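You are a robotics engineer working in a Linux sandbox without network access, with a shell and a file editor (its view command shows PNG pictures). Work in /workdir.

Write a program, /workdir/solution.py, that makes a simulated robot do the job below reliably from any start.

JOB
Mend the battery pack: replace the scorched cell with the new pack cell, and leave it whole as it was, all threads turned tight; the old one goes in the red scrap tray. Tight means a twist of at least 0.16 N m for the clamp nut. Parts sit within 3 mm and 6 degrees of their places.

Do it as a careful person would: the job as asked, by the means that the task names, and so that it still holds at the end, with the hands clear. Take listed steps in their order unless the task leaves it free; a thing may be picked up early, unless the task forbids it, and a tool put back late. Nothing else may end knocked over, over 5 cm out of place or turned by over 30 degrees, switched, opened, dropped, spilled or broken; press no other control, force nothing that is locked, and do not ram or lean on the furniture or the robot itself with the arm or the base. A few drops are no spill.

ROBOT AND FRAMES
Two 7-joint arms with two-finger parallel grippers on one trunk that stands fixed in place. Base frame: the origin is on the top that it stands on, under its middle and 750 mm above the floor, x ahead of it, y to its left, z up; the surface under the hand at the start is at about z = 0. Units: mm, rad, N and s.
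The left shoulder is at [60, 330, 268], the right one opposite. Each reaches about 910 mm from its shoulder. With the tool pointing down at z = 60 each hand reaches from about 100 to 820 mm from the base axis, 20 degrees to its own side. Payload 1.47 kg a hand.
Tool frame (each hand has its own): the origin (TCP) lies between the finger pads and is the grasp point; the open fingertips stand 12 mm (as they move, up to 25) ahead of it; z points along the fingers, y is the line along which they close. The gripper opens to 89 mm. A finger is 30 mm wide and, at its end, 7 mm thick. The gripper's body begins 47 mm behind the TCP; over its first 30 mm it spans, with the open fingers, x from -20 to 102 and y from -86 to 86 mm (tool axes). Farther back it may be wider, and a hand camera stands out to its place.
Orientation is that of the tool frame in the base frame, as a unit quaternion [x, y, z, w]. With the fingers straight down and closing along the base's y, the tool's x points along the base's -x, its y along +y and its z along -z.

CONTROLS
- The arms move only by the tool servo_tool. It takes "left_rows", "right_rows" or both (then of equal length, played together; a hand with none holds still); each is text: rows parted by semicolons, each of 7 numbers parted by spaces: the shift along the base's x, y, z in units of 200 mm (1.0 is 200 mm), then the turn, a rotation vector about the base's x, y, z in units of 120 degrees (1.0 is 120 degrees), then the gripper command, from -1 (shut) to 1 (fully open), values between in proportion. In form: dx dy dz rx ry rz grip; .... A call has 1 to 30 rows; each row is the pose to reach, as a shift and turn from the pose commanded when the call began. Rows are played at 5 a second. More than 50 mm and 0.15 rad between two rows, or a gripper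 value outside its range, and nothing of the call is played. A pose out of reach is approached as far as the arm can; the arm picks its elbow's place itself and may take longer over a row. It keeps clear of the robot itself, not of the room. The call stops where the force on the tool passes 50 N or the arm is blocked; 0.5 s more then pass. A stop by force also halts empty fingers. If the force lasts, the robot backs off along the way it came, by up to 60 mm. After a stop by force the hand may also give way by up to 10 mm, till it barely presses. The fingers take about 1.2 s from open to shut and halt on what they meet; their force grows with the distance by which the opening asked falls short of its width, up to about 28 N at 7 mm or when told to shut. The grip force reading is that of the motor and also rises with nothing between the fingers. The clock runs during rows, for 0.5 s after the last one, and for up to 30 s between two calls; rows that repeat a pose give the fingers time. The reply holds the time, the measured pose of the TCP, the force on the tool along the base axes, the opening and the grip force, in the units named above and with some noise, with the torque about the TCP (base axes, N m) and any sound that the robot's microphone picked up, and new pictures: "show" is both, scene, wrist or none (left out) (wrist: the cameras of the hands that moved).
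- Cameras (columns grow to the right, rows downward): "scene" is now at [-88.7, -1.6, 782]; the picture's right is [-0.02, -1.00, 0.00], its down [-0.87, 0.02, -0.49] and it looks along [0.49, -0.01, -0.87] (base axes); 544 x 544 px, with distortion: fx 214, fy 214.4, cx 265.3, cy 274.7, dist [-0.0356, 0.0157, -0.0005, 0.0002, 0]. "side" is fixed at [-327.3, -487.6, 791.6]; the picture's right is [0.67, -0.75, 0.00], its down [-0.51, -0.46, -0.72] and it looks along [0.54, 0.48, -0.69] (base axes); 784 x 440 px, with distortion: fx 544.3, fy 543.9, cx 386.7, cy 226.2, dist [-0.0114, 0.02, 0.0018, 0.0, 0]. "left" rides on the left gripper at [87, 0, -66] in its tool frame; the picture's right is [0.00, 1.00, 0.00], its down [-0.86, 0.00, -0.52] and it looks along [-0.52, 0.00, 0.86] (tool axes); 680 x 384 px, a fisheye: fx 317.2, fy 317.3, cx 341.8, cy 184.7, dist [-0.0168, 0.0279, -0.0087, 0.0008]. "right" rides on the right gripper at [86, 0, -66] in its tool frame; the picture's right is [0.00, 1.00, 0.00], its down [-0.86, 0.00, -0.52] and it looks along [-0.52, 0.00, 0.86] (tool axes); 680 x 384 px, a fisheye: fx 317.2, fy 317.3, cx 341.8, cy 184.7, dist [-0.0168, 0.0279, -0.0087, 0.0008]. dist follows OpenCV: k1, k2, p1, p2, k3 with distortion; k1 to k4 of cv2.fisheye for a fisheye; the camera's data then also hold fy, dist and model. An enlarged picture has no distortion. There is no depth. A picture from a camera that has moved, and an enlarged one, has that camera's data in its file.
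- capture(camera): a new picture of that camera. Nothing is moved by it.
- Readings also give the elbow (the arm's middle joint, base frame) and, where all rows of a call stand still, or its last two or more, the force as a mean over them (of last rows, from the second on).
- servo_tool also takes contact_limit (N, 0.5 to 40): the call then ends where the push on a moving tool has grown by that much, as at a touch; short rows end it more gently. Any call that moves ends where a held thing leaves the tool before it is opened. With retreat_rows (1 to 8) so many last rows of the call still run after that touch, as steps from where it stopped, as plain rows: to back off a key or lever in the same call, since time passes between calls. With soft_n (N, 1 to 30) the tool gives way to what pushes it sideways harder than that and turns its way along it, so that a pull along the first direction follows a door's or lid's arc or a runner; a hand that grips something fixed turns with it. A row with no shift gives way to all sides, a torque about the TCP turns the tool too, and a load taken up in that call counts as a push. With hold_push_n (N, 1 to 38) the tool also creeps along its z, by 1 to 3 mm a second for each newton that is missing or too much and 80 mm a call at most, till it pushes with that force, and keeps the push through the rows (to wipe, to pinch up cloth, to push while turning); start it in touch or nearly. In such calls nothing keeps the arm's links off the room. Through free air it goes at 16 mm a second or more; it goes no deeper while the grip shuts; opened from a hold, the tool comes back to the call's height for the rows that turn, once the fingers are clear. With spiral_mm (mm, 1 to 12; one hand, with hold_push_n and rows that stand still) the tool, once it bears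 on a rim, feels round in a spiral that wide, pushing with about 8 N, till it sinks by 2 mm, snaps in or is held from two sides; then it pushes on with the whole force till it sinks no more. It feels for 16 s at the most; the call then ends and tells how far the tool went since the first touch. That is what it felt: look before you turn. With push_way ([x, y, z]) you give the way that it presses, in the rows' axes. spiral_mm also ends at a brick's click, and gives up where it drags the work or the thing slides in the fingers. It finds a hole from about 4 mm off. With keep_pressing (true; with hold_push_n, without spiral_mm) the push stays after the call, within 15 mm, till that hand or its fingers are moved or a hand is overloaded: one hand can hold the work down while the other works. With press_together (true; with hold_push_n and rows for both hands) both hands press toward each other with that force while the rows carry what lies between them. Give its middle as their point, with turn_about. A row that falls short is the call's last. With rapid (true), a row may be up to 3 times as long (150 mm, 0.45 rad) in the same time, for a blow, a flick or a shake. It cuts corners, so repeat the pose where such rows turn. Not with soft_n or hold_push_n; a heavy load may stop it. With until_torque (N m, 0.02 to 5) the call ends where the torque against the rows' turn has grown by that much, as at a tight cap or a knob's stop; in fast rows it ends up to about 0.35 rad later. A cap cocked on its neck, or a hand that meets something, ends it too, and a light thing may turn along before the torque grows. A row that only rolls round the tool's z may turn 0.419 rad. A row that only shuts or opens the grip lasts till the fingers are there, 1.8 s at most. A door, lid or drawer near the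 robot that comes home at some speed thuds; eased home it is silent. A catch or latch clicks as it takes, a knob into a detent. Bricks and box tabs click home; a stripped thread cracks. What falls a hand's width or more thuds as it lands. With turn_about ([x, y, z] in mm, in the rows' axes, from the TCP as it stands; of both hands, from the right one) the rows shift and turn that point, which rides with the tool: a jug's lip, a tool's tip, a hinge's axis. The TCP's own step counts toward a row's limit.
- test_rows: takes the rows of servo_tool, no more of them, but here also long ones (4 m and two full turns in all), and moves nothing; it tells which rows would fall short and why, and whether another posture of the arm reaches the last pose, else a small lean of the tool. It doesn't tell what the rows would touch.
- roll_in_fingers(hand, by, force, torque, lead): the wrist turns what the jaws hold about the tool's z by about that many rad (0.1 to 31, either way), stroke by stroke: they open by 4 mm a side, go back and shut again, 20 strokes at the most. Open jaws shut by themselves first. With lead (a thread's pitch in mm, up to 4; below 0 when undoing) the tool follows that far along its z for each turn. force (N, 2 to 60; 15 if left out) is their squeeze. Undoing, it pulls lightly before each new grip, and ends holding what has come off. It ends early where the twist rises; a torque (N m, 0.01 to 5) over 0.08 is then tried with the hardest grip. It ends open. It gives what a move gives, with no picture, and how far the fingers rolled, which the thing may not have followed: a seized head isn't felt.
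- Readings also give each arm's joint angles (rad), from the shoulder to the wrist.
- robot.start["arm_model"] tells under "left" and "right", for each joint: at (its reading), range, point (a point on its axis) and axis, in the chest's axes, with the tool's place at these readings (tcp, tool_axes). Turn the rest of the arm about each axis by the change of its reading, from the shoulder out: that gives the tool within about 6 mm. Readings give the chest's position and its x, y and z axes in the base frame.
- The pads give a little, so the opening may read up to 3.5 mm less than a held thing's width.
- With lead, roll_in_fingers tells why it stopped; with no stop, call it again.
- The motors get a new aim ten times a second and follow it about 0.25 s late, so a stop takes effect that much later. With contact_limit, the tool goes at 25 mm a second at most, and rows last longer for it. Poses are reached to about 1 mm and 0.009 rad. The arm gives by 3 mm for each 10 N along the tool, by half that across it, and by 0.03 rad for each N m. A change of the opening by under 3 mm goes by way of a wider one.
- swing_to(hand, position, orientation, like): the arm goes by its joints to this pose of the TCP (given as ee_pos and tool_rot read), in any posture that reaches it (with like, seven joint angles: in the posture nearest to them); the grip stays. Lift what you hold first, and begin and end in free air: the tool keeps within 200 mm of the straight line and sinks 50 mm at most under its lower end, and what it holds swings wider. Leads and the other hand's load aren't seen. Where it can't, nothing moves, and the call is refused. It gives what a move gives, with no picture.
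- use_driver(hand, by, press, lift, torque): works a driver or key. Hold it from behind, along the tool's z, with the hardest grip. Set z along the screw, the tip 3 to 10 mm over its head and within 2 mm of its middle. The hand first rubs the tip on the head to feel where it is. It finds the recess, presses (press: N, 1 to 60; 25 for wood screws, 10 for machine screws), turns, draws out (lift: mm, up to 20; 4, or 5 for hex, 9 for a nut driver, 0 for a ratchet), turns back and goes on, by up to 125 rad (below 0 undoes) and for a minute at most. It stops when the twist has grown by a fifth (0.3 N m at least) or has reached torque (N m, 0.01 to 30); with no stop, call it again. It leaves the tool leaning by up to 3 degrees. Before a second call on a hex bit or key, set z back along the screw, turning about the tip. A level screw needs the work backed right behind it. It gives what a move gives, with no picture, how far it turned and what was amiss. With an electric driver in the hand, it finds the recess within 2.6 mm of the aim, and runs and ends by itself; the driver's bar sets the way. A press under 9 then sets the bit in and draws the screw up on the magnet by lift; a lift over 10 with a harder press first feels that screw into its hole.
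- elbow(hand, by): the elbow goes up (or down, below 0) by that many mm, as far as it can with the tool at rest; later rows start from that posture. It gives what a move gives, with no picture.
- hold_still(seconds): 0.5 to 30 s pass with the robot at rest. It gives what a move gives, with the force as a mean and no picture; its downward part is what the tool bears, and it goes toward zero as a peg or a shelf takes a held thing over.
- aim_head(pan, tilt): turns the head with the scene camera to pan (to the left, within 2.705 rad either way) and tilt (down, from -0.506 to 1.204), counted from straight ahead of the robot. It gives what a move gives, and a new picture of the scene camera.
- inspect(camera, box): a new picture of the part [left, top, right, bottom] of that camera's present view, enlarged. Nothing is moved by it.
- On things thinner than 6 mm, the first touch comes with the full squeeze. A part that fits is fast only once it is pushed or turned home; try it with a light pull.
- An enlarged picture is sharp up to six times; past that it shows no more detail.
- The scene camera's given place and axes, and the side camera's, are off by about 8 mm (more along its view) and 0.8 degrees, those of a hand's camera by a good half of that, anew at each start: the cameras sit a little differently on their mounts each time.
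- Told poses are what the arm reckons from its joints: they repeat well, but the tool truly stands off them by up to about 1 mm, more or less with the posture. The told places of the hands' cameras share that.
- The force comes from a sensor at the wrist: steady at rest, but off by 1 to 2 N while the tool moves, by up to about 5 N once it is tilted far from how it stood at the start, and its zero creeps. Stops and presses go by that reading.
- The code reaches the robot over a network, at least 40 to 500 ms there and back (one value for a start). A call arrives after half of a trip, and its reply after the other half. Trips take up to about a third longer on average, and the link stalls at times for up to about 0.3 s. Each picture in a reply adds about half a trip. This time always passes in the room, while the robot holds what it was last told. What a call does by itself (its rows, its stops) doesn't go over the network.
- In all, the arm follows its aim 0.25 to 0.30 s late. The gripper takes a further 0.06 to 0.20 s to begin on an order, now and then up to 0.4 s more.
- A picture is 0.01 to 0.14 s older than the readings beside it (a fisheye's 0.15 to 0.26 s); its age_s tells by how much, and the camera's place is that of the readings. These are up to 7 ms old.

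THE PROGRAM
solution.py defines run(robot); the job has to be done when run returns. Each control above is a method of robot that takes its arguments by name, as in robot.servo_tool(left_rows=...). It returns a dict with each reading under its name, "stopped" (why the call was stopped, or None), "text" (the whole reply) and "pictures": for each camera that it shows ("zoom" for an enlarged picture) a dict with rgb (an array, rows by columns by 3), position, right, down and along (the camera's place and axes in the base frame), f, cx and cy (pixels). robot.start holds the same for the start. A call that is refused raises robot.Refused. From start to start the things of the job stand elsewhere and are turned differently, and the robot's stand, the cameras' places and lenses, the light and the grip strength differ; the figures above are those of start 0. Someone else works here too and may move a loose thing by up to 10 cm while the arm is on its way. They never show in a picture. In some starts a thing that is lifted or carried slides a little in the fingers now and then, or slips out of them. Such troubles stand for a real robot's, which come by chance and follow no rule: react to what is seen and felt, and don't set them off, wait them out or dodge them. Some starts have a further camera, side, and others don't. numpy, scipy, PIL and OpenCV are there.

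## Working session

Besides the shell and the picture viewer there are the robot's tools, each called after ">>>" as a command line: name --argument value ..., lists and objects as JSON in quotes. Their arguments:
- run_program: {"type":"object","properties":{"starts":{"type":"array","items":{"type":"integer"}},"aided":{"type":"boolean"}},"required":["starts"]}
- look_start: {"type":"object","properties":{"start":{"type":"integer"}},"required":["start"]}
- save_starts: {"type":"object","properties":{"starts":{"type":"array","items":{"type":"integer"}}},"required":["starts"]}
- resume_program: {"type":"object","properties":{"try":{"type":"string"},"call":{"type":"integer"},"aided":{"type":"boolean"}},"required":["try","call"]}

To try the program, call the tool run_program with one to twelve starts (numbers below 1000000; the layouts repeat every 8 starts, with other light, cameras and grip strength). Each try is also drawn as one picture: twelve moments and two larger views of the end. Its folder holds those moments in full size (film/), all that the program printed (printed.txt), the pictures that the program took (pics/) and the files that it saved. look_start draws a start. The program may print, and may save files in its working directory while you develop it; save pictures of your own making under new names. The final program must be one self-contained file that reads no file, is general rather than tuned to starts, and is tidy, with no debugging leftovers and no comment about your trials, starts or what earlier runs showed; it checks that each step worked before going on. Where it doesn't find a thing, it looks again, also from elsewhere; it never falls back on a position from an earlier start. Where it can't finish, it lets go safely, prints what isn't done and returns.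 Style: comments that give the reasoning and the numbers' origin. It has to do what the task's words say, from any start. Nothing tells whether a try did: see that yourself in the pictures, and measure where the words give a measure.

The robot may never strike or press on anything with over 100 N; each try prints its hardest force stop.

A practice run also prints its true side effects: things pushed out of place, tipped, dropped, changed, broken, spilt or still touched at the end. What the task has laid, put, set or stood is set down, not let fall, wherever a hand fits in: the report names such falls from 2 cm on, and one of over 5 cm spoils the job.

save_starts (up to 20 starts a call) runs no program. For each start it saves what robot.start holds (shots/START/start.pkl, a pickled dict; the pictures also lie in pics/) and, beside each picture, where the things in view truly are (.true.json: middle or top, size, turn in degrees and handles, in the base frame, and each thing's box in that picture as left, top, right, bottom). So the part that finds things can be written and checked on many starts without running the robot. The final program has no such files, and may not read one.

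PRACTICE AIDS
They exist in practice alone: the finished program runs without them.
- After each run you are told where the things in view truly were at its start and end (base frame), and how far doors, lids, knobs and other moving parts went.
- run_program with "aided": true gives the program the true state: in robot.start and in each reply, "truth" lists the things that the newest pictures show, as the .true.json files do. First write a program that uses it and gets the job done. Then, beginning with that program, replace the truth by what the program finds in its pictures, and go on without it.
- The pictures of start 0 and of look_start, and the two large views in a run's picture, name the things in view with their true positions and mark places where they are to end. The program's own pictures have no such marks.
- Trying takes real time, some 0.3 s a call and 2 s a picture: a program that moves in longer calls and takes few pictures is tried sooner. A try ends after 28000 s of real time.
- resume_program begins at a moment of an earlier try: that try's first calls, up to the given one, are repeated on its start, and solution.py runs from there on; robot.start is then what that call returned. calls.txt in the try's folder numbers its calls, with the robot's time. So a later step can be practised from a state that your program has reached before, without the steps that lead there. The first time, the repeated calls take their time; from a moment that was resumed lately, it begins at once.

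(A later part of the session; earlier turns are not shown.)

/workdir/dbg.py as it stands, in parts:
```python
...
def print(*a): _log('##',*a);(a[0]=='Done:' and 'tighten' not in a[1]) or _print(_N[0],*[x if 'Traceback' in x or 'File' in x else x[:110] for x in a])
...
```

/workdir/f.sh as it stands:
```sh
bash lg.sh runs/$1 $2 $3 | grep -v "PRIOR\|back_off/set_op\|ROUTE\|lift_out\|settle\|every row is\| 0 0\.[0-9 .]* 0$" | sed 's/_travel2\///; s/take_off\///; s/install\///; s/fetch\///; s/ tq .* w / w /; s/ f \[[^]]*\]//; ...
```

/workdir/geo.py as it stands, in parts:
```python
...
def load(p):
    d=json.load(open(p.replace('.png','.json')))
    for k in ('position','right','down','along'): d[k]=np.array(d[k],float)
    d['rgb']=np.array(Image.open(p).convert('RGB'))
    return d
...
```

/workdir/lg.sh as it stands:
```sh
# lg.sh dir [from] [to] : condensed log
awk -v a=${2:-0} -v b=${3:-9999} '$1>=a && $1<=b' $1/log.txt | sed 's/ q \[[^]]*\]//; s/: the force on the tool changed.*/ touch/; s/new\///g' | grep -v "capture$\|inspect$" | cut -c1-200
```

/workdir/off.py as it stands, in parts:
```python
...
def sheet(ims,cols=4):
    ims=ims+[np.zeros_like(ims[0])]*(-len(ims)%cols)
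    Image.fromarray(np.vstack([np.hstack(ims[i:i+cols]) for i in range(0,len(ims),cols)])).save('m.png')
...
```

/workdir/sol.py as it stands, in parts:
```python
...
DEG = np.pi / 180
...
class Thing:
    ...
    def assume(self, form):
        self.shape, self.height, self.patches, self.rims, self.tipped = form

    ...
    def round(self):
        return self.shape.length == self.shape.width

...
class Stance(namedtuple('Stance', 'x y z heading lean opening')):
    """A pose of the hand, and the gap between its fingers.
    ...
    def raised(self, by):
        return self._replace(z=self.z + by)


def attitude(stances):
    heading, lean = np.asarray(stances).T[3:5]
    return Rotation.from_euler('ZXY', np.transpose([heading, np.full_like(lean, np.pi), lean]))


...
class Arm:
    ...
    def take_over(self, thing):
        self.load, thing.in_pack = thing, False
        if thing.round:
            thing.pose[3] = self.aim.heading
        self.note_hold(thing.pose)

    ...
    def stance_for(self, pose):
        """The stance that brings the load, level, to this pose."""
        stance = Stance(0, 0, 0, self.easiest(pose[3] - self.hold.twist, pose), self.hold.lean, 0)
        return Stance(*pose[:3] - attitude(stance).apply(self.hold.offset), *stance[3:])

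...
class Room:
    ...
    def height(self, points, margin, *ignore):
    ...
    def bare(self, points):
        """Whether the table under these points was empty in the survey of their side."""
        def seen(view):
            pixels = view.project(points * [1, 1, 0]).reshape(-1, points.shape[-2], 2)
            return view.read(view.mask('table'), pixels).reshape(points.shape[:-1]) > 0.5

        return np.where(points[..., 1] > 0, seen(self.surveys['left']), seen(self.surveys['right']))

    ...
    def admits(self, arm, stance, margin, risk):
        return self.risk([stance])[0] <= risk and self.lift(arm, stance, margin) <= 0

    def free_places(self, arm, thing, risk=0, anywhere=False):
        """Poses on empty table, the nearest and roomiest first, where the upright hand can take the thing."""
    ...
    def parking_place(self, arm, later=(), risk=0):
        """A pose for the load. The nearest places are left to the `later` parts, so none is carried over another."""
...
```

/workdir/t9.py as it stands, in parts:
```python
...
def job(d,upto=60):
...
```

```bash
cd /workdir && cp -r src src_bak73; echo 118; bash f.sh 073_start118 134 171 | cut -c1-120; echo 119; bash f.sh 073_start119 134 177 | cut -c1-120
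```

```text
118
134 ## INJECT lid [167.8 -84.6 166.7 36.2 0. ]
135 park/set_down/p2 r [167.5 -84. 166.4] w 45.0  
136 park/set_down/set_opening r [167.5 -83.9 166.3] w 0.0  
136 ## Trying again: the lid slipped out of the fingers
137 back_off r [168. -84.4 206.7] w 0.0  
138 look_for/travel r [167.6 -84.2 240. ] w 56.4  
142 SIGHT lid [176.1 -52.2 14.1 66.2 4. ] 0.25 0.84 0.81 0.81 0.80 ERR [ 1.1 0.8 -8.9] 0.2 tilt 161
143 look_for/locate/travel r [175.3 -52.1 133.8] w 56.4  
145 SIGHT lid [173.9 -53.2 10. 65.4 0. ] 0.50 0.76 0.62 0.76 0.64 ERR [ -1.1 -0.2 -13. ] -0.6 tilt 161
146 pick_up/travel r [174.1 -53.2 134.1] w 56.4  
148 SIGHT lid [173.9 -53.4 10. 65.4 0. ] 0.51 0.76 0.63 0.76 0.75 ERR [ -1.1 -0.4 -13. ] -0.6 tilt 161
150 pick_up/plan_grip/gets_to/travel r [ 280. -478.2 399.8] w 60.1  
152 pick_up/use/travel r [ 279.9 -478.1 399.7] w 60.1  
153 pick_up/use/travel l [130.2 40. 186.7] w 53.9  
155 SIGHT board [129.9 41.6 97. 84.1 0. ] 0.99 0.98 0.99 0.98 ERR [-0.1 0.6 -3. ] 0.1 tilt 0
156 pick_up/travel l [158.8 -86.9 63.6] w 53.9  
157 pick_up/take/reach_down/travel l [158.7 -87.2 54. ] w 53.9  
160 pick_up/take/reach_down/feel l [158.2 -87. 28.1] w 53.9  
161 pick_up/take/grasp/set_opening l [158.5 -86.9 28.2] w 39.7  
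164 ## Giving up: there is no free place for the lid
164 ## Not done: taking off the lid; taking off the board; taking off the pad; taking off the bus bar; finding the scorc
168 finish/feel l [158.3 -87.3 69.1] w 39.7  
169 finish/feel l [158.3 -86.7 28.4] w 39.7 stopped in row 15 (left hand) touch
170 finish/release/set_opening l [158.3 -86.7 28.3] w 48.4  
171 finish/travel l [280. 478.2 399.6] w 60.5  

119
134 ## INJECT lid [ 223.6 -232.4 154.3 -5.4 0. ]
135 park/set_down/p2 r [ 223.6 -232.7 154.4] w 44.9  
136 park/set_down/set_opening r [ 223.6 -232.6 154.4] w 0.0  
136 ## Trying again: the lid slipped out of the fingers
137 back_off r [ 224.5 -232.7 194.6] w 0.0  
138 look_for/travel r [ 224.3 -232.1 228.9] w 55.7  
141 SIGHT lid [ 156.9 -255.4 10. 17.5 0. ] 0.58 0.75 0.14 0.12 0.11 ERR [0.9 0.6 0. ] -0.5 tilt 180
146 look_for/locate/travel r [ 157.9 -255.6 263.1] w 55.7  
148 SIGHT lid [ 155.8 -255.5 10. 17.4 0. ] 0.81 0.81 0.81 0.81 ERR [-0.2 0.5 0. ] -0.6 tilt 180
149 pick_up/travel r [ 156.8 -255.7 263.1] w 55.7  
151 SIGHT lid [ 156.1 -255.7 10. 17.5 0. ] 0.80 0.80 0.80 0.81 ERR [0.1 0.3 0. ] -0.5 tilt 180
153 pick_up/plan_grip/gets_to/travel r [ 280.4 -478.5 400. ] w 59.6  
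155 pick_up/use/travel r [ 280.4 -478.4 400. ] w 59.6  
156 pick_up/use/travel l [125.5 11. 185.9] w 54.1  
158 SIGHT board [125.2 13.5 97. 97.2 0. ] 1.00 1.00 1.00 1.00 ERR [ 0.2 0.5 -3. ] 0.2 tilt 0
159 pick_up/travel l [ 191.5 -245.1 63.1] w 54.1  
160 pick_up/take/reach_down/travel l [ 191.3 -245.5 53.3] w 54.1  
163 pick_up/take/reach_down/feel l [ 191.1 -244.2 29.5] w 54.1  
164 pick_up/take/grasp/set_opening l [ 191.2 -244.1 29.6] w 40.0  
169 park/set_down/travel l [ 152.6 -218. 64.5] w 40.0  
171 HOLD lid [25.5 0.5 41.6] [180. 32.2] 0.08 0.58 0.17 0.17 0.08 ERR [ 0.2 1.2 -23. ] -0.1 tilt 163
172 park/set_down l [ 158.1 -221.6 57.3] w 40.0  
173 park/set_down/feel l [ 158. -222.1 33.6] w 40.0 stopped in row 14 (left hand) touch
174 park/set_down/release/set_opening l [ 158. -222.1 33.5] w 48.1  
175 park/set_down l [ 158. -222.5 63.7] w 48.1  
175 ## Trying again: there is no way for the left hand
177 back_off l [ 157.6 -221.8 103.8] w 55.9  
177 ## Trying again: there is no way for the left hand
```

```bash
cd /workdir; echo 122; bash f.sh 073_start122 222 472 | grep -E "SIGHT (pad|bus)|##|draw_out |press|grasp|HOLD|stopped|finish" | grep -v "SIGHT bus bar \[13" | cut -c1-125 | awk '!(/SIGHT/ && $3==p3 && $1-p1<8){print} {if(/SIGHT/){p3=$3;p1=$1}else{p3=""}}'; echo 125; bash f.sh 073_start125 213 415 | grep -E "SIGHT board \[|##|draw_out |grasp|HOLD|stopped|turn_over|^4(09|1)" | cut -c1-125| awk '!(/SIGHT/ && $3==p3 && $1-p1<12){print} {if(/SIGHT/){p3=$3;p1=$1}else{p3=""}}'
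```

```text
122
223 ## Trying again: the pad slipped out of the fingers
231 SIGHT pad [162.2 -38.4 8. 61.5 0. ] 0.20 0.64 0.06 0.04 0.04 ERR [ -8.8 -15.4 -29. ] -0.5 tilt 141
241 SIGHT pad [170.4 -23.1 18. 61.6 0. ] 0.68 0.77 0.64 0.76 ERR [ -0.6 -0.1 -19. ] -0.4 tilt 141
253 pick_up/plan_grip/draw_out/press r [180.3 -28.2 52.5] w 0.0  
254 pick_up/plan_grip/draw_out r [ 178.1 -118.7 32. ] w 0.0  
258 ## Trying again: the pad had to be dragged clear first
263 SIGHT pad [177.4 -77.1 14.7 59.8 -1.3] 0.60 0.61 0.80 0.81 0.60 0.80 0.78 0.61 ERR [ 1.4 -0.1 -4.3] -0.2 tilt 159
272 pick_up/plan_grip/draw_out/press r [176.8 -76.2 41.5] w 0.0  
273 pick_up/plan_grip/draw_out r [ 162.3 -100.2 32.2] w 0.0 stopped in row 11 (right hand): the force on the tool passed its 
277 ## Trying again: the pad had to be dragged clear first
282 SIGHT pad [173.8 -82. 8. 60.1 0. ] 0.99 0.99 0.54 0.93 ERR [-0.2 -0. 0. ] 0.1 tilt 180
293 pick_up/plan_grip/draw_out/press r [173.8 -82. 32.5] w 0.0  ['stops so far: 1, the hardest at 50 N']
294 pick_up/plan_grip/draw_out r [ 159.3 -107.8 32.2] w 0.0  ['stops so far: 1, the hardest at 50 N']
298 ## Trying again: the pad had to be dragged clear first
303 SIGHT pad [165.2 -97.4 8. 60. 0. ] 0.93 0.93 0.58 0.92 ERR [ 0.2 -0.4 0. ] -0.0 tilt 180
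312 pick_up/plan_grip/draw_out/press r [164.8 -98. 35.2] w 0.0  ['stops so far: 1, the hardest at 50 N']
313 pick_up/plan_grip/draw_out r [ 152. -120.4 35.3] w 0.0  ['stops so far: 1, the hardest at 50 N']
317 ## Trying again: the pad had to be dragged clear first
322 SIGHT pad [ 156.2 -111.7 8. 59.6 0. ] 0.94 0.94 0.59 0.93 ERR [-0.8 -1.7 0. ] -0.4 tilt 180
328 pick_up/plan_grip/draw_out/press r [ 156.5 -111.1 35.3] w 0.0  ['stops so far: 1, the hardest at 50 N']
329 pick_up/plan_grip/draw_out r [ 143.3 -135.9 35.2] w 0.0  ['stops so far: 1, the hardest at 50 N']
333 ## Trying again: the pad had to be dragged clear first
338 SIGHT pad [ 147. -128.9 8. 59.5 0. ] 0.94 0.94 0.60 0.94 ERR [ 0. -0.9 0. ] 0.5 tilt 180
348 pick_up/plan_grip/draw_out/press r [ 146.8 -129.3 35.1] w 0.0  ['stops so far: 1, the hardest at 50 N']
349 pick_up/plan_grip/draw_out r [ 133.2 -152. 35.1] w 0.0  ['stops so far: 1, the hardest at 50 N']
353 ## Trying again: the pad had to be dragged clear first
359 SIGHT pad [ 114. -193.9 8. 59.9 0. ] 0.28 0.99 0.99 0.99 0.92 ERR [0. 0.1 0. ] -0.1 tilt 180
368 pick_up/take/grasp/set_opening r [ 114.8 -193.3 29.7] w 26.0  ['stops so far: 1, the hardest at 50 N']
376 HOLD pad [ 6.7 -0.3 20. ] [ 0.1 -20. ] 0.86 0.86 0.86 0.84 0.86 ERR [ 0.5 -0.5 -0.2] 0.2 tilt 180
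378 park/set_down/feel r [ 360.1 -330.5 29.4] w 26.0 stopped in row 15 (right hand) touch
383 SIGHT pad [ 360.1 -329.7 8. 269.6 -0. ] 0.93 0.93 0.87 0.93 ERR [0.1 0.3 0. ] -0.4 tilt 180
383 ## Done: taking off the pad
391 take/grasp/set_opening r [138. 28.4 101.3] w 18.1  ['stops so far: 1, the hardest at 50 N']
394 ## Trying again: the bus bar slipped out of the fingers
409 take/grasp/set_opening r [138.4 28.7 101. ] w 18.1  ['stops so far: 1, the hardest at 50 N']
413 ## INJECT bus bar [ 271.2 -305.9 154. 89.3 0. ]
415 ## Trying again: the bus bar slipped out of the fingers
423 SIGHT bus bar [ 228.5 -255.1 18. 166.7 0. ] 0.19 0.55 0.01 0.00 0.01 ERR [ 90.5 -284.1 -63. ] 81.7 tilt 0
444 pick_up/take/grasp/set_opening l [ 177.9 -243.6 29.8] w 6.1  ['stops so far: 1, the hardest at 50 N']
456 ## Giving up: there is no free place for the bus bar
456 ## Not done: taking off the bus bar; finding the scorched cell; putting the scorched cell in the red tray; fitting the ne
469 finish/feel l [ 177.5 -243.2 70.9] w 6.1  ['stops so far: 1, the hardest at 50 N']
470 finish/feel l [ 178.3 -243.2 30.1] w 6.1 stopped in row 16 (left hand) touch
471 finish/release/set_opening l [ 178.3 -243.2 30.1] w 14.1  ['stops so far: 1, the hardest at 50 N']
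472 finish/travel l [279.5 478.5 400.2] w 60.1  ['stops so far: 1, the hardest at 50 N']
125
213 ## Trying again: the board slipped out of the fingers
222 SIGHT board [159. 35.5 44. 85.8 0. ] 0.33 0.69 0.43 0.13 0.13 ERR [-19. 91.5 14. ] 30.8 tilt 159
238 SIGHT board [164.7 56.7 49.1 86.4 12.4] 0.48 0.60 0.40 0.45 0.23 ERR [-13.3 112.7 19.1] 31.4 tilt 159
265 SIGHT board [164.1 52.4 45. 85.5 -14. ] 0.56 0.63 0.50 0.51 0.54 ERR [-13.9 108.4 15. ] 30.5 tilt 159
292 SIGHT board [163.8 54.9 45.5 85.7 -5. ] 0.52 0.58 0.43 0.58 0.56 ERR [-14.2 110.9 15.5] 30.7 tilt 159
304 ## Trying again: no hand got round the board
322 SIGHT board [164.9 54.9 44. 86.3 -0. ] 0.50 0.57 0.51 0.51 0.57 ERR [-13.1 110.9 14. ] 31.3 tilt 159
339 pick_up/plan_grip/draw_out r [209.8 -4.3 46.4] w 0.0  
346 ## Trying again: the board had to be dragged clear first
368 SIGHT board [193.2 -83.8 11. 74.1 0. ] 0.15 0.75 0.75 0.75 0.73 ERR [0.2 0.2 0. ] 0.1 tilt 180
385 SIGHT board [193.3 -83.3 11. 74. 0. ] 0.83 0.83 0.80 0.74 ERR [0.3 0.7 0. ] -0.0 tilt 180
397 pick_up/take/grasp/set_opening l [ 178.5 -135.5 25.9] w 33.9  
406 HOLD board [-53.8 0.1 11.2] [-179.8 3.3] 0.33 0.56 0.26 0.36 0.36 ERR [ 1.3 -1.4 -5.8] 0.1 tilt 175
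408 park/set_down/feel l [ 152.4 -179.9 30.8] w 33.9 stopped in row 12 (left hand) touch
409 park/set_down/release/set_opening l [ 153.7 -180.4 31.2] w 42.0  
410 park/set_down l [ 153.2 -180.3 61. ] w 42.0  
411 use/travel l [ 153.1 -180.2 136.5] w 42.0  
411 ## Trying again: the left arm did not get where it was sent
413 back_off l [ 153. -180.2 136.8] w 50.0  
414 pick_up/use/travel l [ 153. -180.1 136.7] w 50.0  
414 ## Trying again: the left arm did not get where it was sent
```

```bash
cd /workdir; awk '$1>=398 && $1<=414' runs/073_start125/log.txt | grep -v "HOLD\|PRIOR\|capture\|inspect" | sed 's/take_off\///' | cut -c1-260; awk '$1>=272 && $1<=274' runs/073_start122/log.txt | cut -c1-250; python3 - <<'E'
import pickle
s=pickle.load(open('/workdir/shots/0/start.pkl','rb'));m=s['arm_model']['left'];print(m.keys() if isinstance(m,dict) else m)
for j in m['joints']: print(j)
print(m['tcp'],m['tool_axes'])
E
```

```text
398 t628 pick_up/take/lift_load/lift_out l [ 178.5 -135.6 27.7] f [-0.1 -0.1 0.6] tq 0.0 w 33.9 g 28.0 q [ 1.2 0.4 0.1 2.2 -0. 0.6 -0.5]  
399 t629 pick_up/take/lift_load/lift_out l [ 178.7 -135.8 31.3] f [0.1 0.1 0.4] tq -0.01 w 33.9 g 27.9 q [ 1.2 0.4 0.1 2.2 -0. 0.6 -0.5]  
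400 t631 pick_up/take/lift_load/lift_out l [ 178.5 -135.6 61.1] f [-0.1 0. 0.6] tq -0.01 w 33.9 g 28.1 q [ 1.2 0.3 0.1 2.2 -0. 0.6 -0.5]  
400 t631 ROUTE [ 178. -135. 154. -106. 0.] [ 156. -158. 154. -53. 0.] [ 134. -180. 154. -0. 0.]
401 t631 park/parking_place/<genexpr>/leads_to/reaches test_rows left hand would fall short: row 3, 4, 5, 6, 7, 8, 9 (row 3: the arm would meet the other arm; short by 15.0 mm
401 t631 ROUTE [ 178. -135. 306. -106. 0.] [ 153. -171. 306. -68. 0.] [ 127. -207. 306. -30. 0.]
402 t631 park/parking_place/<genexpr>/leads_to/reaches test_rows left hand would fall short: row 3, 4, 5, 6, 7, 8, 9 (row 3: the arm would meet the other arm; short by 16.0 mm
402 t631 ROUTE [ 178. -135. 154. -106. 0.] [ 166. -158. 154. -53. 0.] [ 154. -180. 154. -0. 0.]
403 t631 park/parking_place/<genexpr>/leads_to/reaches test_rows every row is in reach
403 t631 ROUTE [ 178. -135. 154. -106. 0.] [ 166. -158. 154. -53. 0.] [ 154. -180. 154. -0. 0.]
404 t638 park/set_down/_travel2/travel l [ 155.2 -180.3 62. ] f [ 0.9 -0.9 3.4] tq 0.09 w 33.9 g 28.5 q [ 1.4 0.4 -0. 2. 0. 0.7 1.4]  
407 t640 park/set_down l [ 153. -180.3 50.4] f [ 0.2 -0.1 2.8] tq -0.02 w 33.9 g 27.8 q [ 1.5 0.4 -0. 2.1 -0.1 0.7 1.4]  
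408 t644 park/set_down/feel l [ 152.4 -179.9 30.8] f [-0.3 0. 0.7] tq -0.01 w 33.9 g 27.8 q [ 1.4 0.5 -0. 2.1 -0.1 0.6 1.5] stopped in row 12 (left hand): the force on the tool changed by as much as was asked; the commanded pose now l 
409 t645 park/set_down/release/set_opening l [ 153.7 -180.4 31.2] f [0.1 0. 0.6] tq -0.01 w 42.0 g 0.0 q [ 1.2 0.5 0.2 2. -0.2 0.6 1.6]  
410 t647 park/set_down l [ 153.2 -180.3 61. ] f [-0.1 0. 1.3] tq -0.01 w 42.0 g 0.0 q [ 1.2 0.4 0.2 2. -0.2 0.7 1.6]  
410 t647 ROUTE [ 152. -180. 166. -0. 4.] [186. 89. 230. -0. 2.] [280. 478. 400. 0. 0.]
411 t648 locate/lookouts/use/_travel2/travel l [ 153.1 -180.2 136.5] f [-0.3 0.1 1.5] tq -0.01 w 42.0 g 0.1 q [ 1.2 0.3 0.3 2. -0.2 0.9 1.5]  
411 t648 ## Trying again: the left arm did not get where it was sent
412 t650 back_off/set_opening l [ 153.2 -180.3 135.6] f [-0.2 0.2 1. ] tq -0.01 w 50.0 g 0.1 q [ 1.2 0.3 0.3 2. -0.2 0.9 1.5]  
413 t650 back_off l [ 153. -180.2 136.8] f [-0.3 0.3 0.8] tq -0.01 w 50.0 g 0.0 q [ 1.2 0.3 0.3 2. -0.2 0.9 1.5]  
413 t650 ROUTE [ 153. -180. 168. -0. 3.] [186. 89. 268. -0. 2.] [280. 478. 400. 0. 0.]
414 t652 pick_up/locate/lookouts/use/_travel2/travel l [ 153. -180.1 136.7] f [ 0.1 -0.1 0.6] tq 0.0 w 50.0 g 0.1 q [ 1.2 0.3 0.3 2. -0.2 0.9 1.5]  
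414 t652 ## Trying again: the left arm did not get where it was sent
272 t636 take_off/pick_up/plan_grip/draw_out/press r [176.8 -76.2 41.5] f [-2.3 -0.5 4.2] tq 0.01 w 0.0 g 23.1 q [ 1. -0.2 0.2 2.9 0.1 0.4 -2.1]  
273 t639 take_off/pick_up/plan_grip/draw_out r [ 162.3 -100.2 32.2] f [1.5 1.9 9.6] tq -0.01 w 0.0 g 22.9 q [ 1. -0.3 0.2 3. 0.2 0.4 -2.1] stopped in row 11 (right hand): the force on the tool passed its limit at 50 N (the readings are from after th 
274 t642 take_off/pick_up/plan_grip/draw_out/back_off r [ 162.2 -100.3 72.7] f [-0.1 -0.1 -0.3] tq -0.02 w 0.0 g 22.4 q [ 1. -0.5 0.2 3. 0.2 0.6 -2.1]  ['stops so far: 1, the hardest at 50 N']
274 t642 ROUTE [ 162. -100. 153. 180. -0.] [150. -36. 153. 132. -0.] [138. 29. 171. 85. 0.]
274 t642 ROUTE [ 162. -100. 153. 180. -0.] [150. -36. 153. 132. -0.] [138. 29. 171. 85. 0.]
dict_keys(['at', 'range', 'point', 'axis', 'slides', 'tcp', 'tool_axes'])Traceback (most recent call last):
  File "<stdin>", line 3, in <module>
KeyError: 'joints'
```

```bash
cd /workdir; grep -h "gets_to/.*travel r" runs/073_start1{25,19,18,22}/log.txt | sed 's/ f .* q / q /' | cut -c1-150; cat > t43.py <<'E'
from t9 import *
import collections
def setup(d,upto,k,pose,grip,form=0):
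    r,j=job('runs/'+d,upto);a=j.arm=j.arms[0];t=j.plates[k];t.in_pack=False;t.assume(t.forms[form]);t.pose=np.array([*pose[:3],pose[3]*DEG,0,0])
    a.stance=a.aim=Stance(*grip[:3],grip[3]*DEG,grip[4]*DEG,0);a.turn=attitude(a.aim);a.take_over(t);a.stance=a.aim=a.aim.raised(35)
    return r,j,a,t
C=[('073_start118',148,3,(174,-53,10,65.4),(158.5,-87,28.2,-114.6,15)),('073_start122',440,0,(228,-255,18,166.7),(178,-243.6,29.8,-13.3,15),1)]
if __name__=='__main__':
  ims=[]
  for c in C:
    r,j,a,t=setup(*c)
    for risk in (0,4,12):
        P=list(j.room.free_places(a,t,risk,True));print(c[0],risk,len(P),sum(bool(j.room.admits(a,a.stance_for(p).raised(8),6,risk)) for p in P),j.room.parking_place(a,[],risk),[(*p[:2].round().tolist(),round(p[3]/DEG)) for p in P[:4]])
    g=np.stack(np.meshgrid(np.arange(600,-100,-2.),np.arange(650,-750,-2.),0,indexing='ij'),-1)[:,:,0]
    im=np.dstack([j.room.bare(g)*200]*3).astype(np.uint8);im[j.room.height(g,0,t)>0]=(200,60,60);ims.append(im)
  sheet(ims,1)
E
python3 t43.py
```

```text
147 t358 take_off/pick_up/plan_grip/draw_out/drags/gets_to/_travel2/travel r [ 280.5 -478.7 400.6] q [-0.1 -0.7 -0.3 2.1 -0.2 1.7 -0.3]  
386 t607 take_off/pick_up/plan_grip/gets_to/_travel2/travel r [ 280.5 -478.6 400. ] q [-0.2 -0.7 -0.2 2.1 -0.1 1.7 -0.4]  
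153 t342 take_off/pick_up/plan_grip/gets_to/_travel2/travel r [ 280.4 -478.5 400. ] q [ 0.3 -0.8 -0.5 2.1 -0.4 1.8 -0.1]  
150 t350 take_off/pick_up/plan_grip/gets_to/_travel2/travel r [ 280. -478.2 399.8] q [ 0. -0.7 -0.3 2.1 -0.2 1.7 -0.3]  
286 t666 take_off/pick_up/plan_grip/gets_to/_travel2/travel r [ 279.9 -479. 400.7] q [-0. -0.7 -0.3 2.1 -0.2 1.7 -0.3]  ['stops so far: 1, the hardest
304 t709 take_off/pick_up/plan_grip/gets_to/_travel2/travel r [ 279.4 -478.2 399.9] q [ 0.1 -0.8 -0.4 2.1 -0.3 1.8 -0.2]  ['stops so far: 1, the harde
434 t966 take_off/pick_up/plan_grip/gets_to/_travel2/travel r [ 279.6 -478.1 400. ] q [ 0.5 -0.9 -0.5 2.1 -0.4 1.9 0. ]  ['stops so far: 1, the hardes
073_start118 0 0 0 None []
073_start118 4 8 8 [  80.   -180.     10.      3.14    0.      0.  ] [(80.0, -180.0, 180), (80.0, -180.0, 360), (80.0, -180.0, 180), (80.0, -180.0, 360)]
073_start118 12 8 8 [  80.   -180.     10.      3.14    0.      0.  ] [(80.0, -180.0, 180), (80.0, -180.0, 360), (80.0, -180.0, 180), (80.0, -180.0, 360)]
073_start122 0 12 9 [ 120.   -200.     18.      3.14    0.      0.  ] [(120.0, -200.0, 180), (120.0, -200.0, 360), (80.0, -200.0, 180), (80.0, -200.0, 360)]
073_start122 4 41 25 [384.   342.    18.     1.57   0.     0.  ] [(80.0, -180.0, 180), (80.0, -180.0, 360), (80.0, -180.0, 510), (100.0, -180.0, 180)]
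073_start122 12 70 50 [384.   342.    18.     1.57   0.     0.  ] [(380.0, 320.0, 270), (380.0, 340.0, 450), (80.0, -160.0, 180), (80.0, -160.0, 360)]
```

View /workdir/m.png

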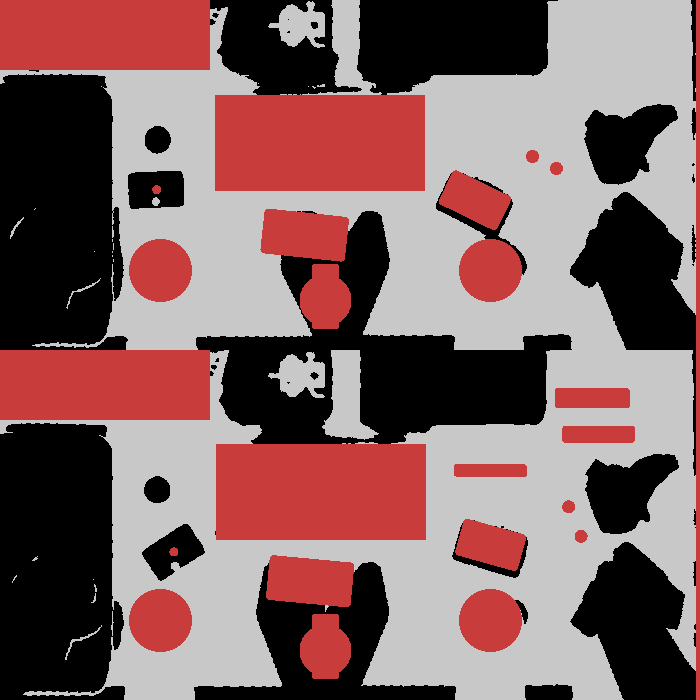

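```bash
cd /workdir && wc -l src/*.py && cat src/d_room.py
```

```text
  231 src/a_parts.py
  272 src/b_sight.py
  236 src/c_arm.py
  143 src/d_room.py
  848 src/e_job.py
 1730 total
# ------------------------------------------------------------- keeping clear

CLUTTER = 120.0                         # height allowed for things that the program does not know


class Room:
    """What stands on the table, as a height over each place."""

    def __init__(self, arms, things):
        self.things = things
        # What is fixed, as (shape, pose): the camera mast's foot, bracket and pole,
        # the arms' columns, the walls 650 ahead of the robot and 740 to its right,
        # and the table's far left corner, which belongs to other work.
        self.blocks = [(disc(104), (0, 0, 70, 0)), (Shape(130, 54, 5), (8, 0, 110, 0)), (disc(40), (-25, 0, 800, 0)),
                       *((disc(126), (*arm.shoulder[:2], 340, 0)) for arm in arms),
                       *((Shape(2000, 2000, 0), (x, y, 2000, 0)) for x, y in ((1650, 0), (0, -1740))),
                       (Shape(200, 600, 0), (560, 530, 265, 0))]
        self.drawing = None             # place of the drawing on the leaflet
        self.surveys = {}               # a wide view of the table from each arm

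    def height(self, points, margin, *ignore):
        x, y = points[..., 0], points[..., 1]
        # The leaflet faces the robot. It is 420 wide and 193 deep, and its face
        # rises by 2 in 1 to 265. Its foot's middle is 26 nearer than the drawing
        # and 100 to the left of it.
        depth, aside = x - (self.drawing[0] - 26) + margin, y - (self.drawing[1] + 100)
        height = np.clip(2 * depth, 0, 265) * ((np.abs(aside) < 210 + margin) & (depth < 193 + 2 * margin))
        known = [(t.shape, t.pose) for t in self.things if t.pose is not None and t not in ignore]
        for shape, pose in self.blocks + known:
            (c, s, _), u, v = towards(pose[3]), x - pose[0], y - pose[1]
            height = np.maximum(height, pose[2] * (shape.distance(c * u + s * v, c * v - s * u) < margin))
        return height

    def bare(self, points):
        """Whether the table under these points was empty in the survey of their side."""
        def seen(view):
            pixels = view.project(points * [1, 1, 0]).reshape(-1, points.shape[-2], 2)
            return view.read(view.mask('table'), pixels).reshape(points.shape[:-1]) > 0.5

        return np.where(points[..., 1] > 0, seen(self.surveys['left']), seen(self.surveys['right']))

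    def empty(self, points, ignore):
        return self.bare(points).all() and not self.height(points, 5, ignore).any()

    def lift(self, arm, stances, margin, ignore=None):
        """How much higher each stance has to be, to be in reach and clear of all that is known."""
        stances = np.array(stances, float).reshape(-1, 6)
        body = arm.body(stances)
        overlap = self.height(body, margin, ignore or arm.load) - body[..., 2]
        return np.maximum(overlap.max(1), arm.lift_to_reach(stances, margin))

    def unknown(self, stances, parts):
        """How high these parts of the hand are over things that the program does not know, for each stance."""
        stances = np.array(stances, float)
        points = stances[:, None, :3] + parts @ attitude(stances).inv().as_matrix()
        return np.where(self.bare(points) | (self.height(points, 10) > 0), np.inf, points[..., 2])

    def risk(self, stances):
        """How deep the gripper's body and the camera dip into where unknown things may be."""
        housing = np.array([(x, y, -67) for x in (75, 100, 125) for y in range(-36, 37, 18)]
                           + [(x, y, -47) for x in (-20, 20) for y in range(-60, 61, 20)])
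        return np.maximum(CLUTTER + 10 - self.unknown(stances, housing), 0).mean(1)

    def cramps(self, grips):
        """Whether a finger would come down on an unknown thing as low as a tray's rim, where it is 13 mm thick."""
        tips = np.array([(x, side * (grips[0][5] / 2 + 16), FINGERTIP) for x in (-15, 0, 15) for side in (-1, 1)])
        return self.unknown(grips, tips).min(1) < 25

    def route(self, arm, goal):
        """The stances of a low way to the goal, straight or with one bend; none if there is no way."""
        start, end = np.array(arm.aim), np.array(goal)
        if goal.lean > 40 * DEG:
            end[:3] -= 120 * attitude(goal).apply(UP)       # such a hand comes in along its axis, under a shoulder
        middle, far = (start + end) / 2, apart(start, end) > 40
        detours = [middle + [dx, dy, 0, 0, 0, 0] for dx in range(-120, 121, 30) for dy in range(-120, 121, 60)]
        for margin, bends in ((12, detours) if far else (3, [middle]), (3, detours)):
            options = []
            for bend in bends:
                way = np.vstack([np.linspace(start, bend, 10), np.linspace(bend, end, 10)])
                way[:, 2] = 0
                z = max(self.lift(arm, way, margin).max() + 8, min(start[2], end[2]))
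                if bends is detours:
                    z = max(z, CLUTTER + 8 - arm.body(way)[..., 2].min())
                options.append((z + 0.1 * (apart(start, bend) + apart(bend, end)), z, bend))
            _, z, bend = min(options, key=lambda option: option[0])
            if z < 450:
                way = [Stance(*s[:2], max(s[2], z), *s[3:]) for s in (start, bend, end)]
                return way + [Stance(*end)] * (apart(end, goal) > 0) + [goal]
        return []

    def leads_to(self, arm, *stances):
        """Whether the hand gets down to these stances, with 5 mm to spare towards its column, and up again."""
        way = self.route(arm, stances[0].raised(35))
        worst = [Stance(*stance.point - 5 * (towards(arm.bearing(stance)) + UP), *stance[3:]) for stance in stances]
        return bool(way) and arm.reaches(way + worst + [stances[-1].raised(by) for by in (45, 90, 135, 180)])

    def ways_out(self, thing):
        """The ways in which a thing can slide over the table, lengthwise and then aside; the shortest first."""
        outline, heading = thing.outline_at(thing.pose), thing.pose[3]
        legs = sorted(itertools.product(range(-270, 271, 30), range(-60, 61, 30)), key=np.linalg.norm)[1:]
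        # The leaflet and the walls are square to the robot.
        for (far, wide), way in itertools.product(legs, (heading, heading - wrap(heading, np.pi / 2))):
            along, aside = (np.r_[towards(way + turn), 0, 0, 0] for turn in (0, np.pi / 2))
            shifts = np.vstack([np.linspace(0, far * along, 9), np.linspace(0, wide * aside, 3) + far * along])
            # It may rub along what it lies against now. In the survey, things hide some of the table beside them.
            met = self.height(outline + shifts[:, None, :3], -3, thing)
            if np.isin(met, met[0]).all() and self.bare(outline + shifts[-1, :3]).mean() > 0.6:
                yield shifts

    def admits(self, arm, stance, margin, risk):
        return self.risk([stance])[0] <= risk and self.lift(arm, stance, margin) <= 0

    def free_places(self, arm, thing, risk=0, anywhere=False):
        """Poses on empty table, the nearest and roomiest first, where the upright hand can take the thing."""
        # First choice is the table ahead of the arm, with the things square to it.
        side = np.sign(arm.shoulder[1])
        grid = np.mgrid[80:540:20, -560:561:20, :1] if anywhere else np.mgrid[180:540:12, 102:561:12, :1]
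        places = grid.reshape(3, -1).T * [1, side, 1]
        places = places[self.bare(places) & (self.height(places, 20, arm.load) == 0)]
        places = sorted(places, key=lambda place: apart(place, arm.shoulder))
        headings = COMPASS if anywhere else side * np.array([-90, 0, 90]) * DEG
        for margin in (24, 15):
            u, v = np.meshgrid(np.linspace(-1, 1, 15) * (thing.shape.length / 2 + 12),
                               np.linspace(-1, 1, 7) * (thing.shape.width / 2 + margin))
            for place, heading in itertools.product(places, headings):
                ground = place + np.outer(u, towards(heading)) + np.outer(v, towards(heading + np.pi / 2))
                grip = Stance(*place[:2], FINGERTIP + 8, arm.easiest(heading, place), 0, thing.shape.width + 16)
                if self.empty(ground, arm.load) and self.admits(arm, grip, margin - 12, risk):
                    yield np.array([*place[:2], thing.height, heading + arm.plain_twist, 0, 0])

    def parking_place(self, arm, later=(), risk=0):
        """A pose for the load. The nearest places are left to the `later` parts, so none is carried over another."""
        count = len(self.blocks)
        for thing in later:
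            self.blocks += [(thing.shape, pose) for pose in itertools.islice(self.free_places(arm, thing), 1)]
        turns = np.outer(COMPASS if arm.load.round else 0, np.eye(6)[3])
        poses = (pose + turn for anywhere in (False, True) for pose in self.free_places(arm, arm.load, risk, anywhere)
                 for turn in turns if self.admits(arm, arm.stance_for(pose + turn).raised(8), 6, risk))
        pose = next((pose for pose in poses if self.leads_to(arm, arm.stance_for(pose))), None)
        del self.blocks[count:]
        return pose
```

```bash
cd /workdir && cat src/c_arm.py
```

```text
# -------------------------------------------------------------------- moving

FINGERTIP = 25.0                        # nearly shut fingers end this far ahead of the TCP
FINGER_HALF = 15.0                      # half a finger's width
ROLL_RANGE = 168 * DEG                  # of the wrist, either way from the arm's bearing


class Stance(namedtuple('Stance', 'x y z heading lean opening')):
    """A pose of the hand, and the gap between its fingers.

    `heading` is where the camera stands out to. A `lean` below 0 tilts the wrist
    that way too, about the line along which the fingers close.
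    """

    @property
    def point(self):
        return np.array(self[:3])

    def raised(self, by):
        return self._replace(z=self.z + by)


def attitude(stances):
    heading, lean = np.asarray(stances).T[3:5]
    return Rotation.from_euler('ZXY', np.transpose([heading, np.full_like(lean, np.pi), lean]))


# How a thing sits in the fingers: its place in the tool frame, its heading less
# the hand's, and the lean of the hand at which it is level.
Hold = namedtuple('Hold', 'offset twist lean')


class Arm:
    def __init__(self, robot, side):
        self.robot, self.side = robot, side
        self.shoulder = np.array([60.0, 330.0 if side == 'left' else -330.0, 268.0])
        # Straight ahead of the shoulder and higher than all that stands on the table.
        self.ready = Stance(330.0, self.shoulder[1], 400.0, 0.0, 0.0, 60.0)
        # Swung outward from there, it leaves room for the other arm on this side.
        self.rest = self.ready._replace(x=280.0, y=1.45 * self.shoulder[1])
        # The pack's heading is to the left. Over it, each hand points away from its shoulder.
        self.plain_twist = np.pi if side == 'left' else 0.0
        self.fix = np.zeros(6)          # see View
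        self.load = self.hold = None
        self.read(robot.start, 0.0)
        self.aim, self.aim_turn = self.stance, self.turn
        self.idle_force = self.idle_twist = 0.0

    def read(self, reply, heading):
        def reading(name):
            return reply.get(f'{self.side}_{name}')

        self.turn = Rotation.from_quat(reading('tool_rot'))
        x, y, z = self.turn.as_matrix().T
        heading += wrap(np.arctan2(y[0], -y[1]) - heading)
        self.stance = Stance(*reading('ee_pos'), heading, np.arctan2(x[2], -z[2]), reading('gripper_width'))
        self.force = (reading('mean force') or reading('force'))[2]
        self.twist = reading('torque')[2]
        # Left to itself, the elbow creeps round the shoulder until a joint is at its end.
        self.wound_up = abs(reading('joint angles')[0]) > 2 or abs(reading('joint angles')[2]) > 1.5

    def bearing(self, place):
        return np.arctan2(place[1] - self.shoulder[1], place[0] - self.shoulder[0])

    def easiest(self, heading, place, period=2 * np.pi):
        """Of the headings that do the same, the one with the least roll of the wrist."""
        return self.bearing(place) + wrap(heading - self.bearing(place), period)

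    def lift_to_reach(self, stances, margin):
        """How much higher each stance has to be for the arm to take it.

        By the arm's model the wrist lies 247 mm behind the TCP and 76 mm off the
        tool's axis. The elbow lets it come 155 to 580 mm from the shoulder.
        """
        axis = attitude(stances).apply(UP)
        flange = stances[:, :3] - 247 * axis - self.shoulder
        outward = flange * [1, 1, 0]
        outward -= axis * np.sum(outward * axis, 1, keepdims=True)
        wrist = flange - 76 * outward / np.linalg.norm(outward, axis=1, keepdims=True)
        spare = (155 + margin) ** 2 - wrist[:, 0] ** 2 - wrist[:, 1] ** 2
        lift = np.where(spare > 0, np.sqrt(np.abs(spare)) - wrist[:, 2], -np.inf)
        overwound = np.abs(stances[:, 3] - self.bearing(stances.T)) > ROLL_RANGE
        return np.where(overwound | (np.linalg.norm(wrist, axis=1) > 580), 9999, lift)

    def body(self, stances):
        """Points on the underside of the hand, and of its load unless it is open, for each stance."""
        load = None if stances[:, 5].all() else self.load
        gap = (load.shape.width if load else stances[:, 5].max()) / 2
        # From the fingertips back: x from and to, y from and to (both ways), z.
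        boxes = [(-15, 15, gap, gap + 9, FINGERTIP), (-15, 15, gap, gap + 13, 8), (-15, 15, gap, gap + 24, -21),
                 (-25, 25, 0, 52 + 0.8 * gap, -42), (73, 109, 0, 22, -67),
                 *((-55, 55, 0, 55, z) for z in (-85, -190, -290))]
        points = np.array([(x, side * y, z) for x0, x1, y0, y1, z in boxes for side in (-1, 1)
                           for x in np.linspace(x0, x1, int((x1 - x0) / MESH) + 2)
                           for y in np.linspace(y0, y1, int((y1 - y0) / MESH) + 2)])
        if load:
            foot = load.shape.outline()[0][::3] - load.height * UP
            level = attitude(Stance(0, 0, 0, -self.hold.twist, self.hold.lean, 0))
            points = np.vstack([points, self.hold.offset + level.inv().apply(foot)])
        return stances[:, None, :3] + points @ attitude(stances).inv().as_matrix()

    def unwind(self):
        """Brings the arm into a posture with the elbow up and the wrist mid-range."""
        self.move(self.aim._replace(z=max(self.aim.z, self.ready.z)), strict=False)
        self.read(self.robot.swing_to(hand=self.side, position=list(self.ready[:3]),
                                      orientation=attitude(self.ready).as_quat().tolist(),
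                                      like=[0, -0.8, 0, 2.3, 0, 1.5, 0]), 0.0)
        self.aim, self.aim_turn = self.stance._replace(opening=self.aim.opening), self.turn

    def move(self, *ways, step=35, pause=0, strict=True, **options):
        """Goes straight from stance to stance. Tells whether a limit in `options` ended it."""
        rows, last = [], np.array(self.aim)
        for way in map(np.array, ways):
            shift, turn = np.linalg.norm((way - last)[:3]), np.hypot(*(way - last)[3:5])
            # A row may turn by 0.15 rad, or by 0.419 if it only rolls the hand.
            rolls = bool(rows) and shift < 1 and way[4] == last[4] == 0
            count = int(max(shift / step, turn / (0.4 if rolls else 0.13))) + 1
            rows += [Stance(*row[:5], 0 if self.load else way[5]) for row in np.linspace(last, way, count + 1)[1:]]
            last = way
        rows += rows[-1:] * pause
        for first in range(0, len(rows), 30):
            stopped, miss = self.play(rows[first:first + 30], options)
            if stopped and options:
                return True
            if stopped or (miss > 8 and strict):
                raise Misfit(f'the {self.side} arm did not get where it was sent')
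        return False

    def as_rows(self, stances):
        """The stances as the robot takes them: shifts and turns from its present aim."""
        def numbers(row):
            turn = (attitude(row) * self.aim_turn.inv()).as_rotvec()
            if abs(turn[2] - (row.heading - self.aim.heading)) > np.pi:
                turn *= 1 - 2 * np.pi / np.linalg.norm(turn)
            return [*(row.point - self.aim.point) / 200, *turn / (120 * DEG), np.clip(row.opening / 44.5 - 1, -1, 1)]

        return {f'{self.side}_rows': ';'.join(' '.join(f'{n:.5f}' for n in numbers(row)) for row in stances)}

    def reaches(self, stances):
        """Asks the robot, which also knows how near the hand may come to its own column."""
        return 'fall short' not in self.robot.test_rows(**self.as_rows(stances))['text']

    def play(self, rows, options):
        reply = self.robot.servo_tool(**self.as_rows(rows), **options)
        end = rows[-1]
        self.read(reply, (rows[0].heading + end.heading) / 2 if reply['stopped'] else end.heading)
        # A turn counts by what it does to the end of a plate.
        miss = max(np.linalg.norm(self.stance.point - end.point), 75 * (self.turn * attitude(end).inv()).magnitude())
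        self.aim, self.aim_turn = end, attitude(end)
        if reply['stopped'] or miss > 2.5:
            self.forget_aim()
        if self.load and self.stance.opening < max(self.load.shape.width - 6, 3):
            self.load.pose, lost, self.load = self.load_pose(), self.load, None
            raise Lost(lost, 'slipped out of the fingers')
        return reply['stopped'], miss

    def forget_aim(self):
        """Rows count from the robot's aim; after a stop that is where the hand stands."""
        self.aim, self.aim_turn = self.stance._replace(opening=self.aim.opening), self.turn

    def settle(self, stance):
        """Takes a stance in free air as exactly as the arm can, and notes the sensor's zero."""
        self.move(stance, pause=2)
        if np.linalg.norm(self.stance.point - stance.point) > 0.6:
            self.forget_aim()
            self.move(stance, pause=2)
        self.idle_force, self.idle_twist = self.force, self.twist

    def feel(self, stance, force=3, step=3):
        """Goes slowly towards a stance; tells whether the hand met something."""
        return self.move(stance, step=step, contact_limit=force)

    def press(self, force, **options):
        """Lets the hand sink until it bears down with that force."""
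        self.move(self.aim, pause=8, strict=False, hold_push_n=force, push_way=[0, 0, -1], **options)
        self.forget_aim()

    def lift_out(self, height, pull):
        """Lifts what is gripped, unless that takes more than `pull`: the pack tips at 4 N and lifts at 6 to 9."""
        start = self.aim
        for rise in (2, 5, height):
            self.move(start.raised(rise), step=8, pause=3, strict=False)
            if self.idle_force - self.force > pull:
                self.move(start, step=4, strict=False)
                return False
        return True

    def set_opening(self, opening):
        self.move(self.aim._replace(opening=opening))

    def grasp(self, thing):
        self.set_opening(0)
        # The pads give by up to 3.5 mm, and the lid is 4 mm thinner in its middle. A long
        # thing may lie a little askew; any more is something else, such as a tray's wall.
        if not -5 < self.stance.opening - thing.shape.width < 1.2 + thing.shape.length / 75:
            raise Misfit(f'the fingers did not close on the {thing.name}')
        self.take_over(thing)

    def take_over(self, thing):
        self.load, thing.in_pack = thing, False
        if thing.round:
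            thing.pose[3] = self.aim.heading
        self.note_hold(thing.pose)

    def release(self):
        thing, self.load.pose, self.load = self.load, self.load_pose(), None
        self.set_opening(thing.shape.width + 8)

    def note_hold(self, pose):
        twist = 0.0 if self.load.round else wrap(pose[3] - self.stance.heading)
        lean = self.aim.lean + pose[4] * np.cos(pose[3] - self.stance.heading)
        self.hold = Hold(self.turn.inv().apply(pose[:3] - self.stance.point), twist, lean)

    def load_pose(self):
        offset, twist, lean = self.hold
        return np.array([*self.stance.point + self.turn.apply(offset),
                         self.stance.heading + twist, (lean - self.aim.lean) * np.cos(twist), 0])

    def stance_for(self, pose):
        """The stance that brings the load, level, to this pose."""
        stance = Stance(0, 0, 0, self.easiest(pose[3] - self.hold.twist, pose), self.hold.lean, 0)
        return Stance(*pose[:3] - attitude(stance).apply(self.hold.offset), *stance[3:])

    def look(self):
        return View(self.robot.capture(camera=self.side)['pictures'][self.side], self.fix)

    def zoom(self, view, thing, pose):
        """An enlarged view of the thing, which is sharper than the wide one."""
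        pixels = view.pixels_round(thing, pose, 12 + thing.shape.length / 20)
        frame = np.array(view.rgb.shape[1::-1])
        size = np.clip(np.ptp(pixels, axis=0).max(), 120, frame.min())
        corner = np.clip((pixels.min(0) + pixels.max(0) - size) / 2, 0, frame - size)
        reply = self.robot.inspect(camera=self.side, box=[int(v) for v in (*corner, *corner + size)])
        return View(reply['pictures']['zoom'], self.fix, view.white)
```

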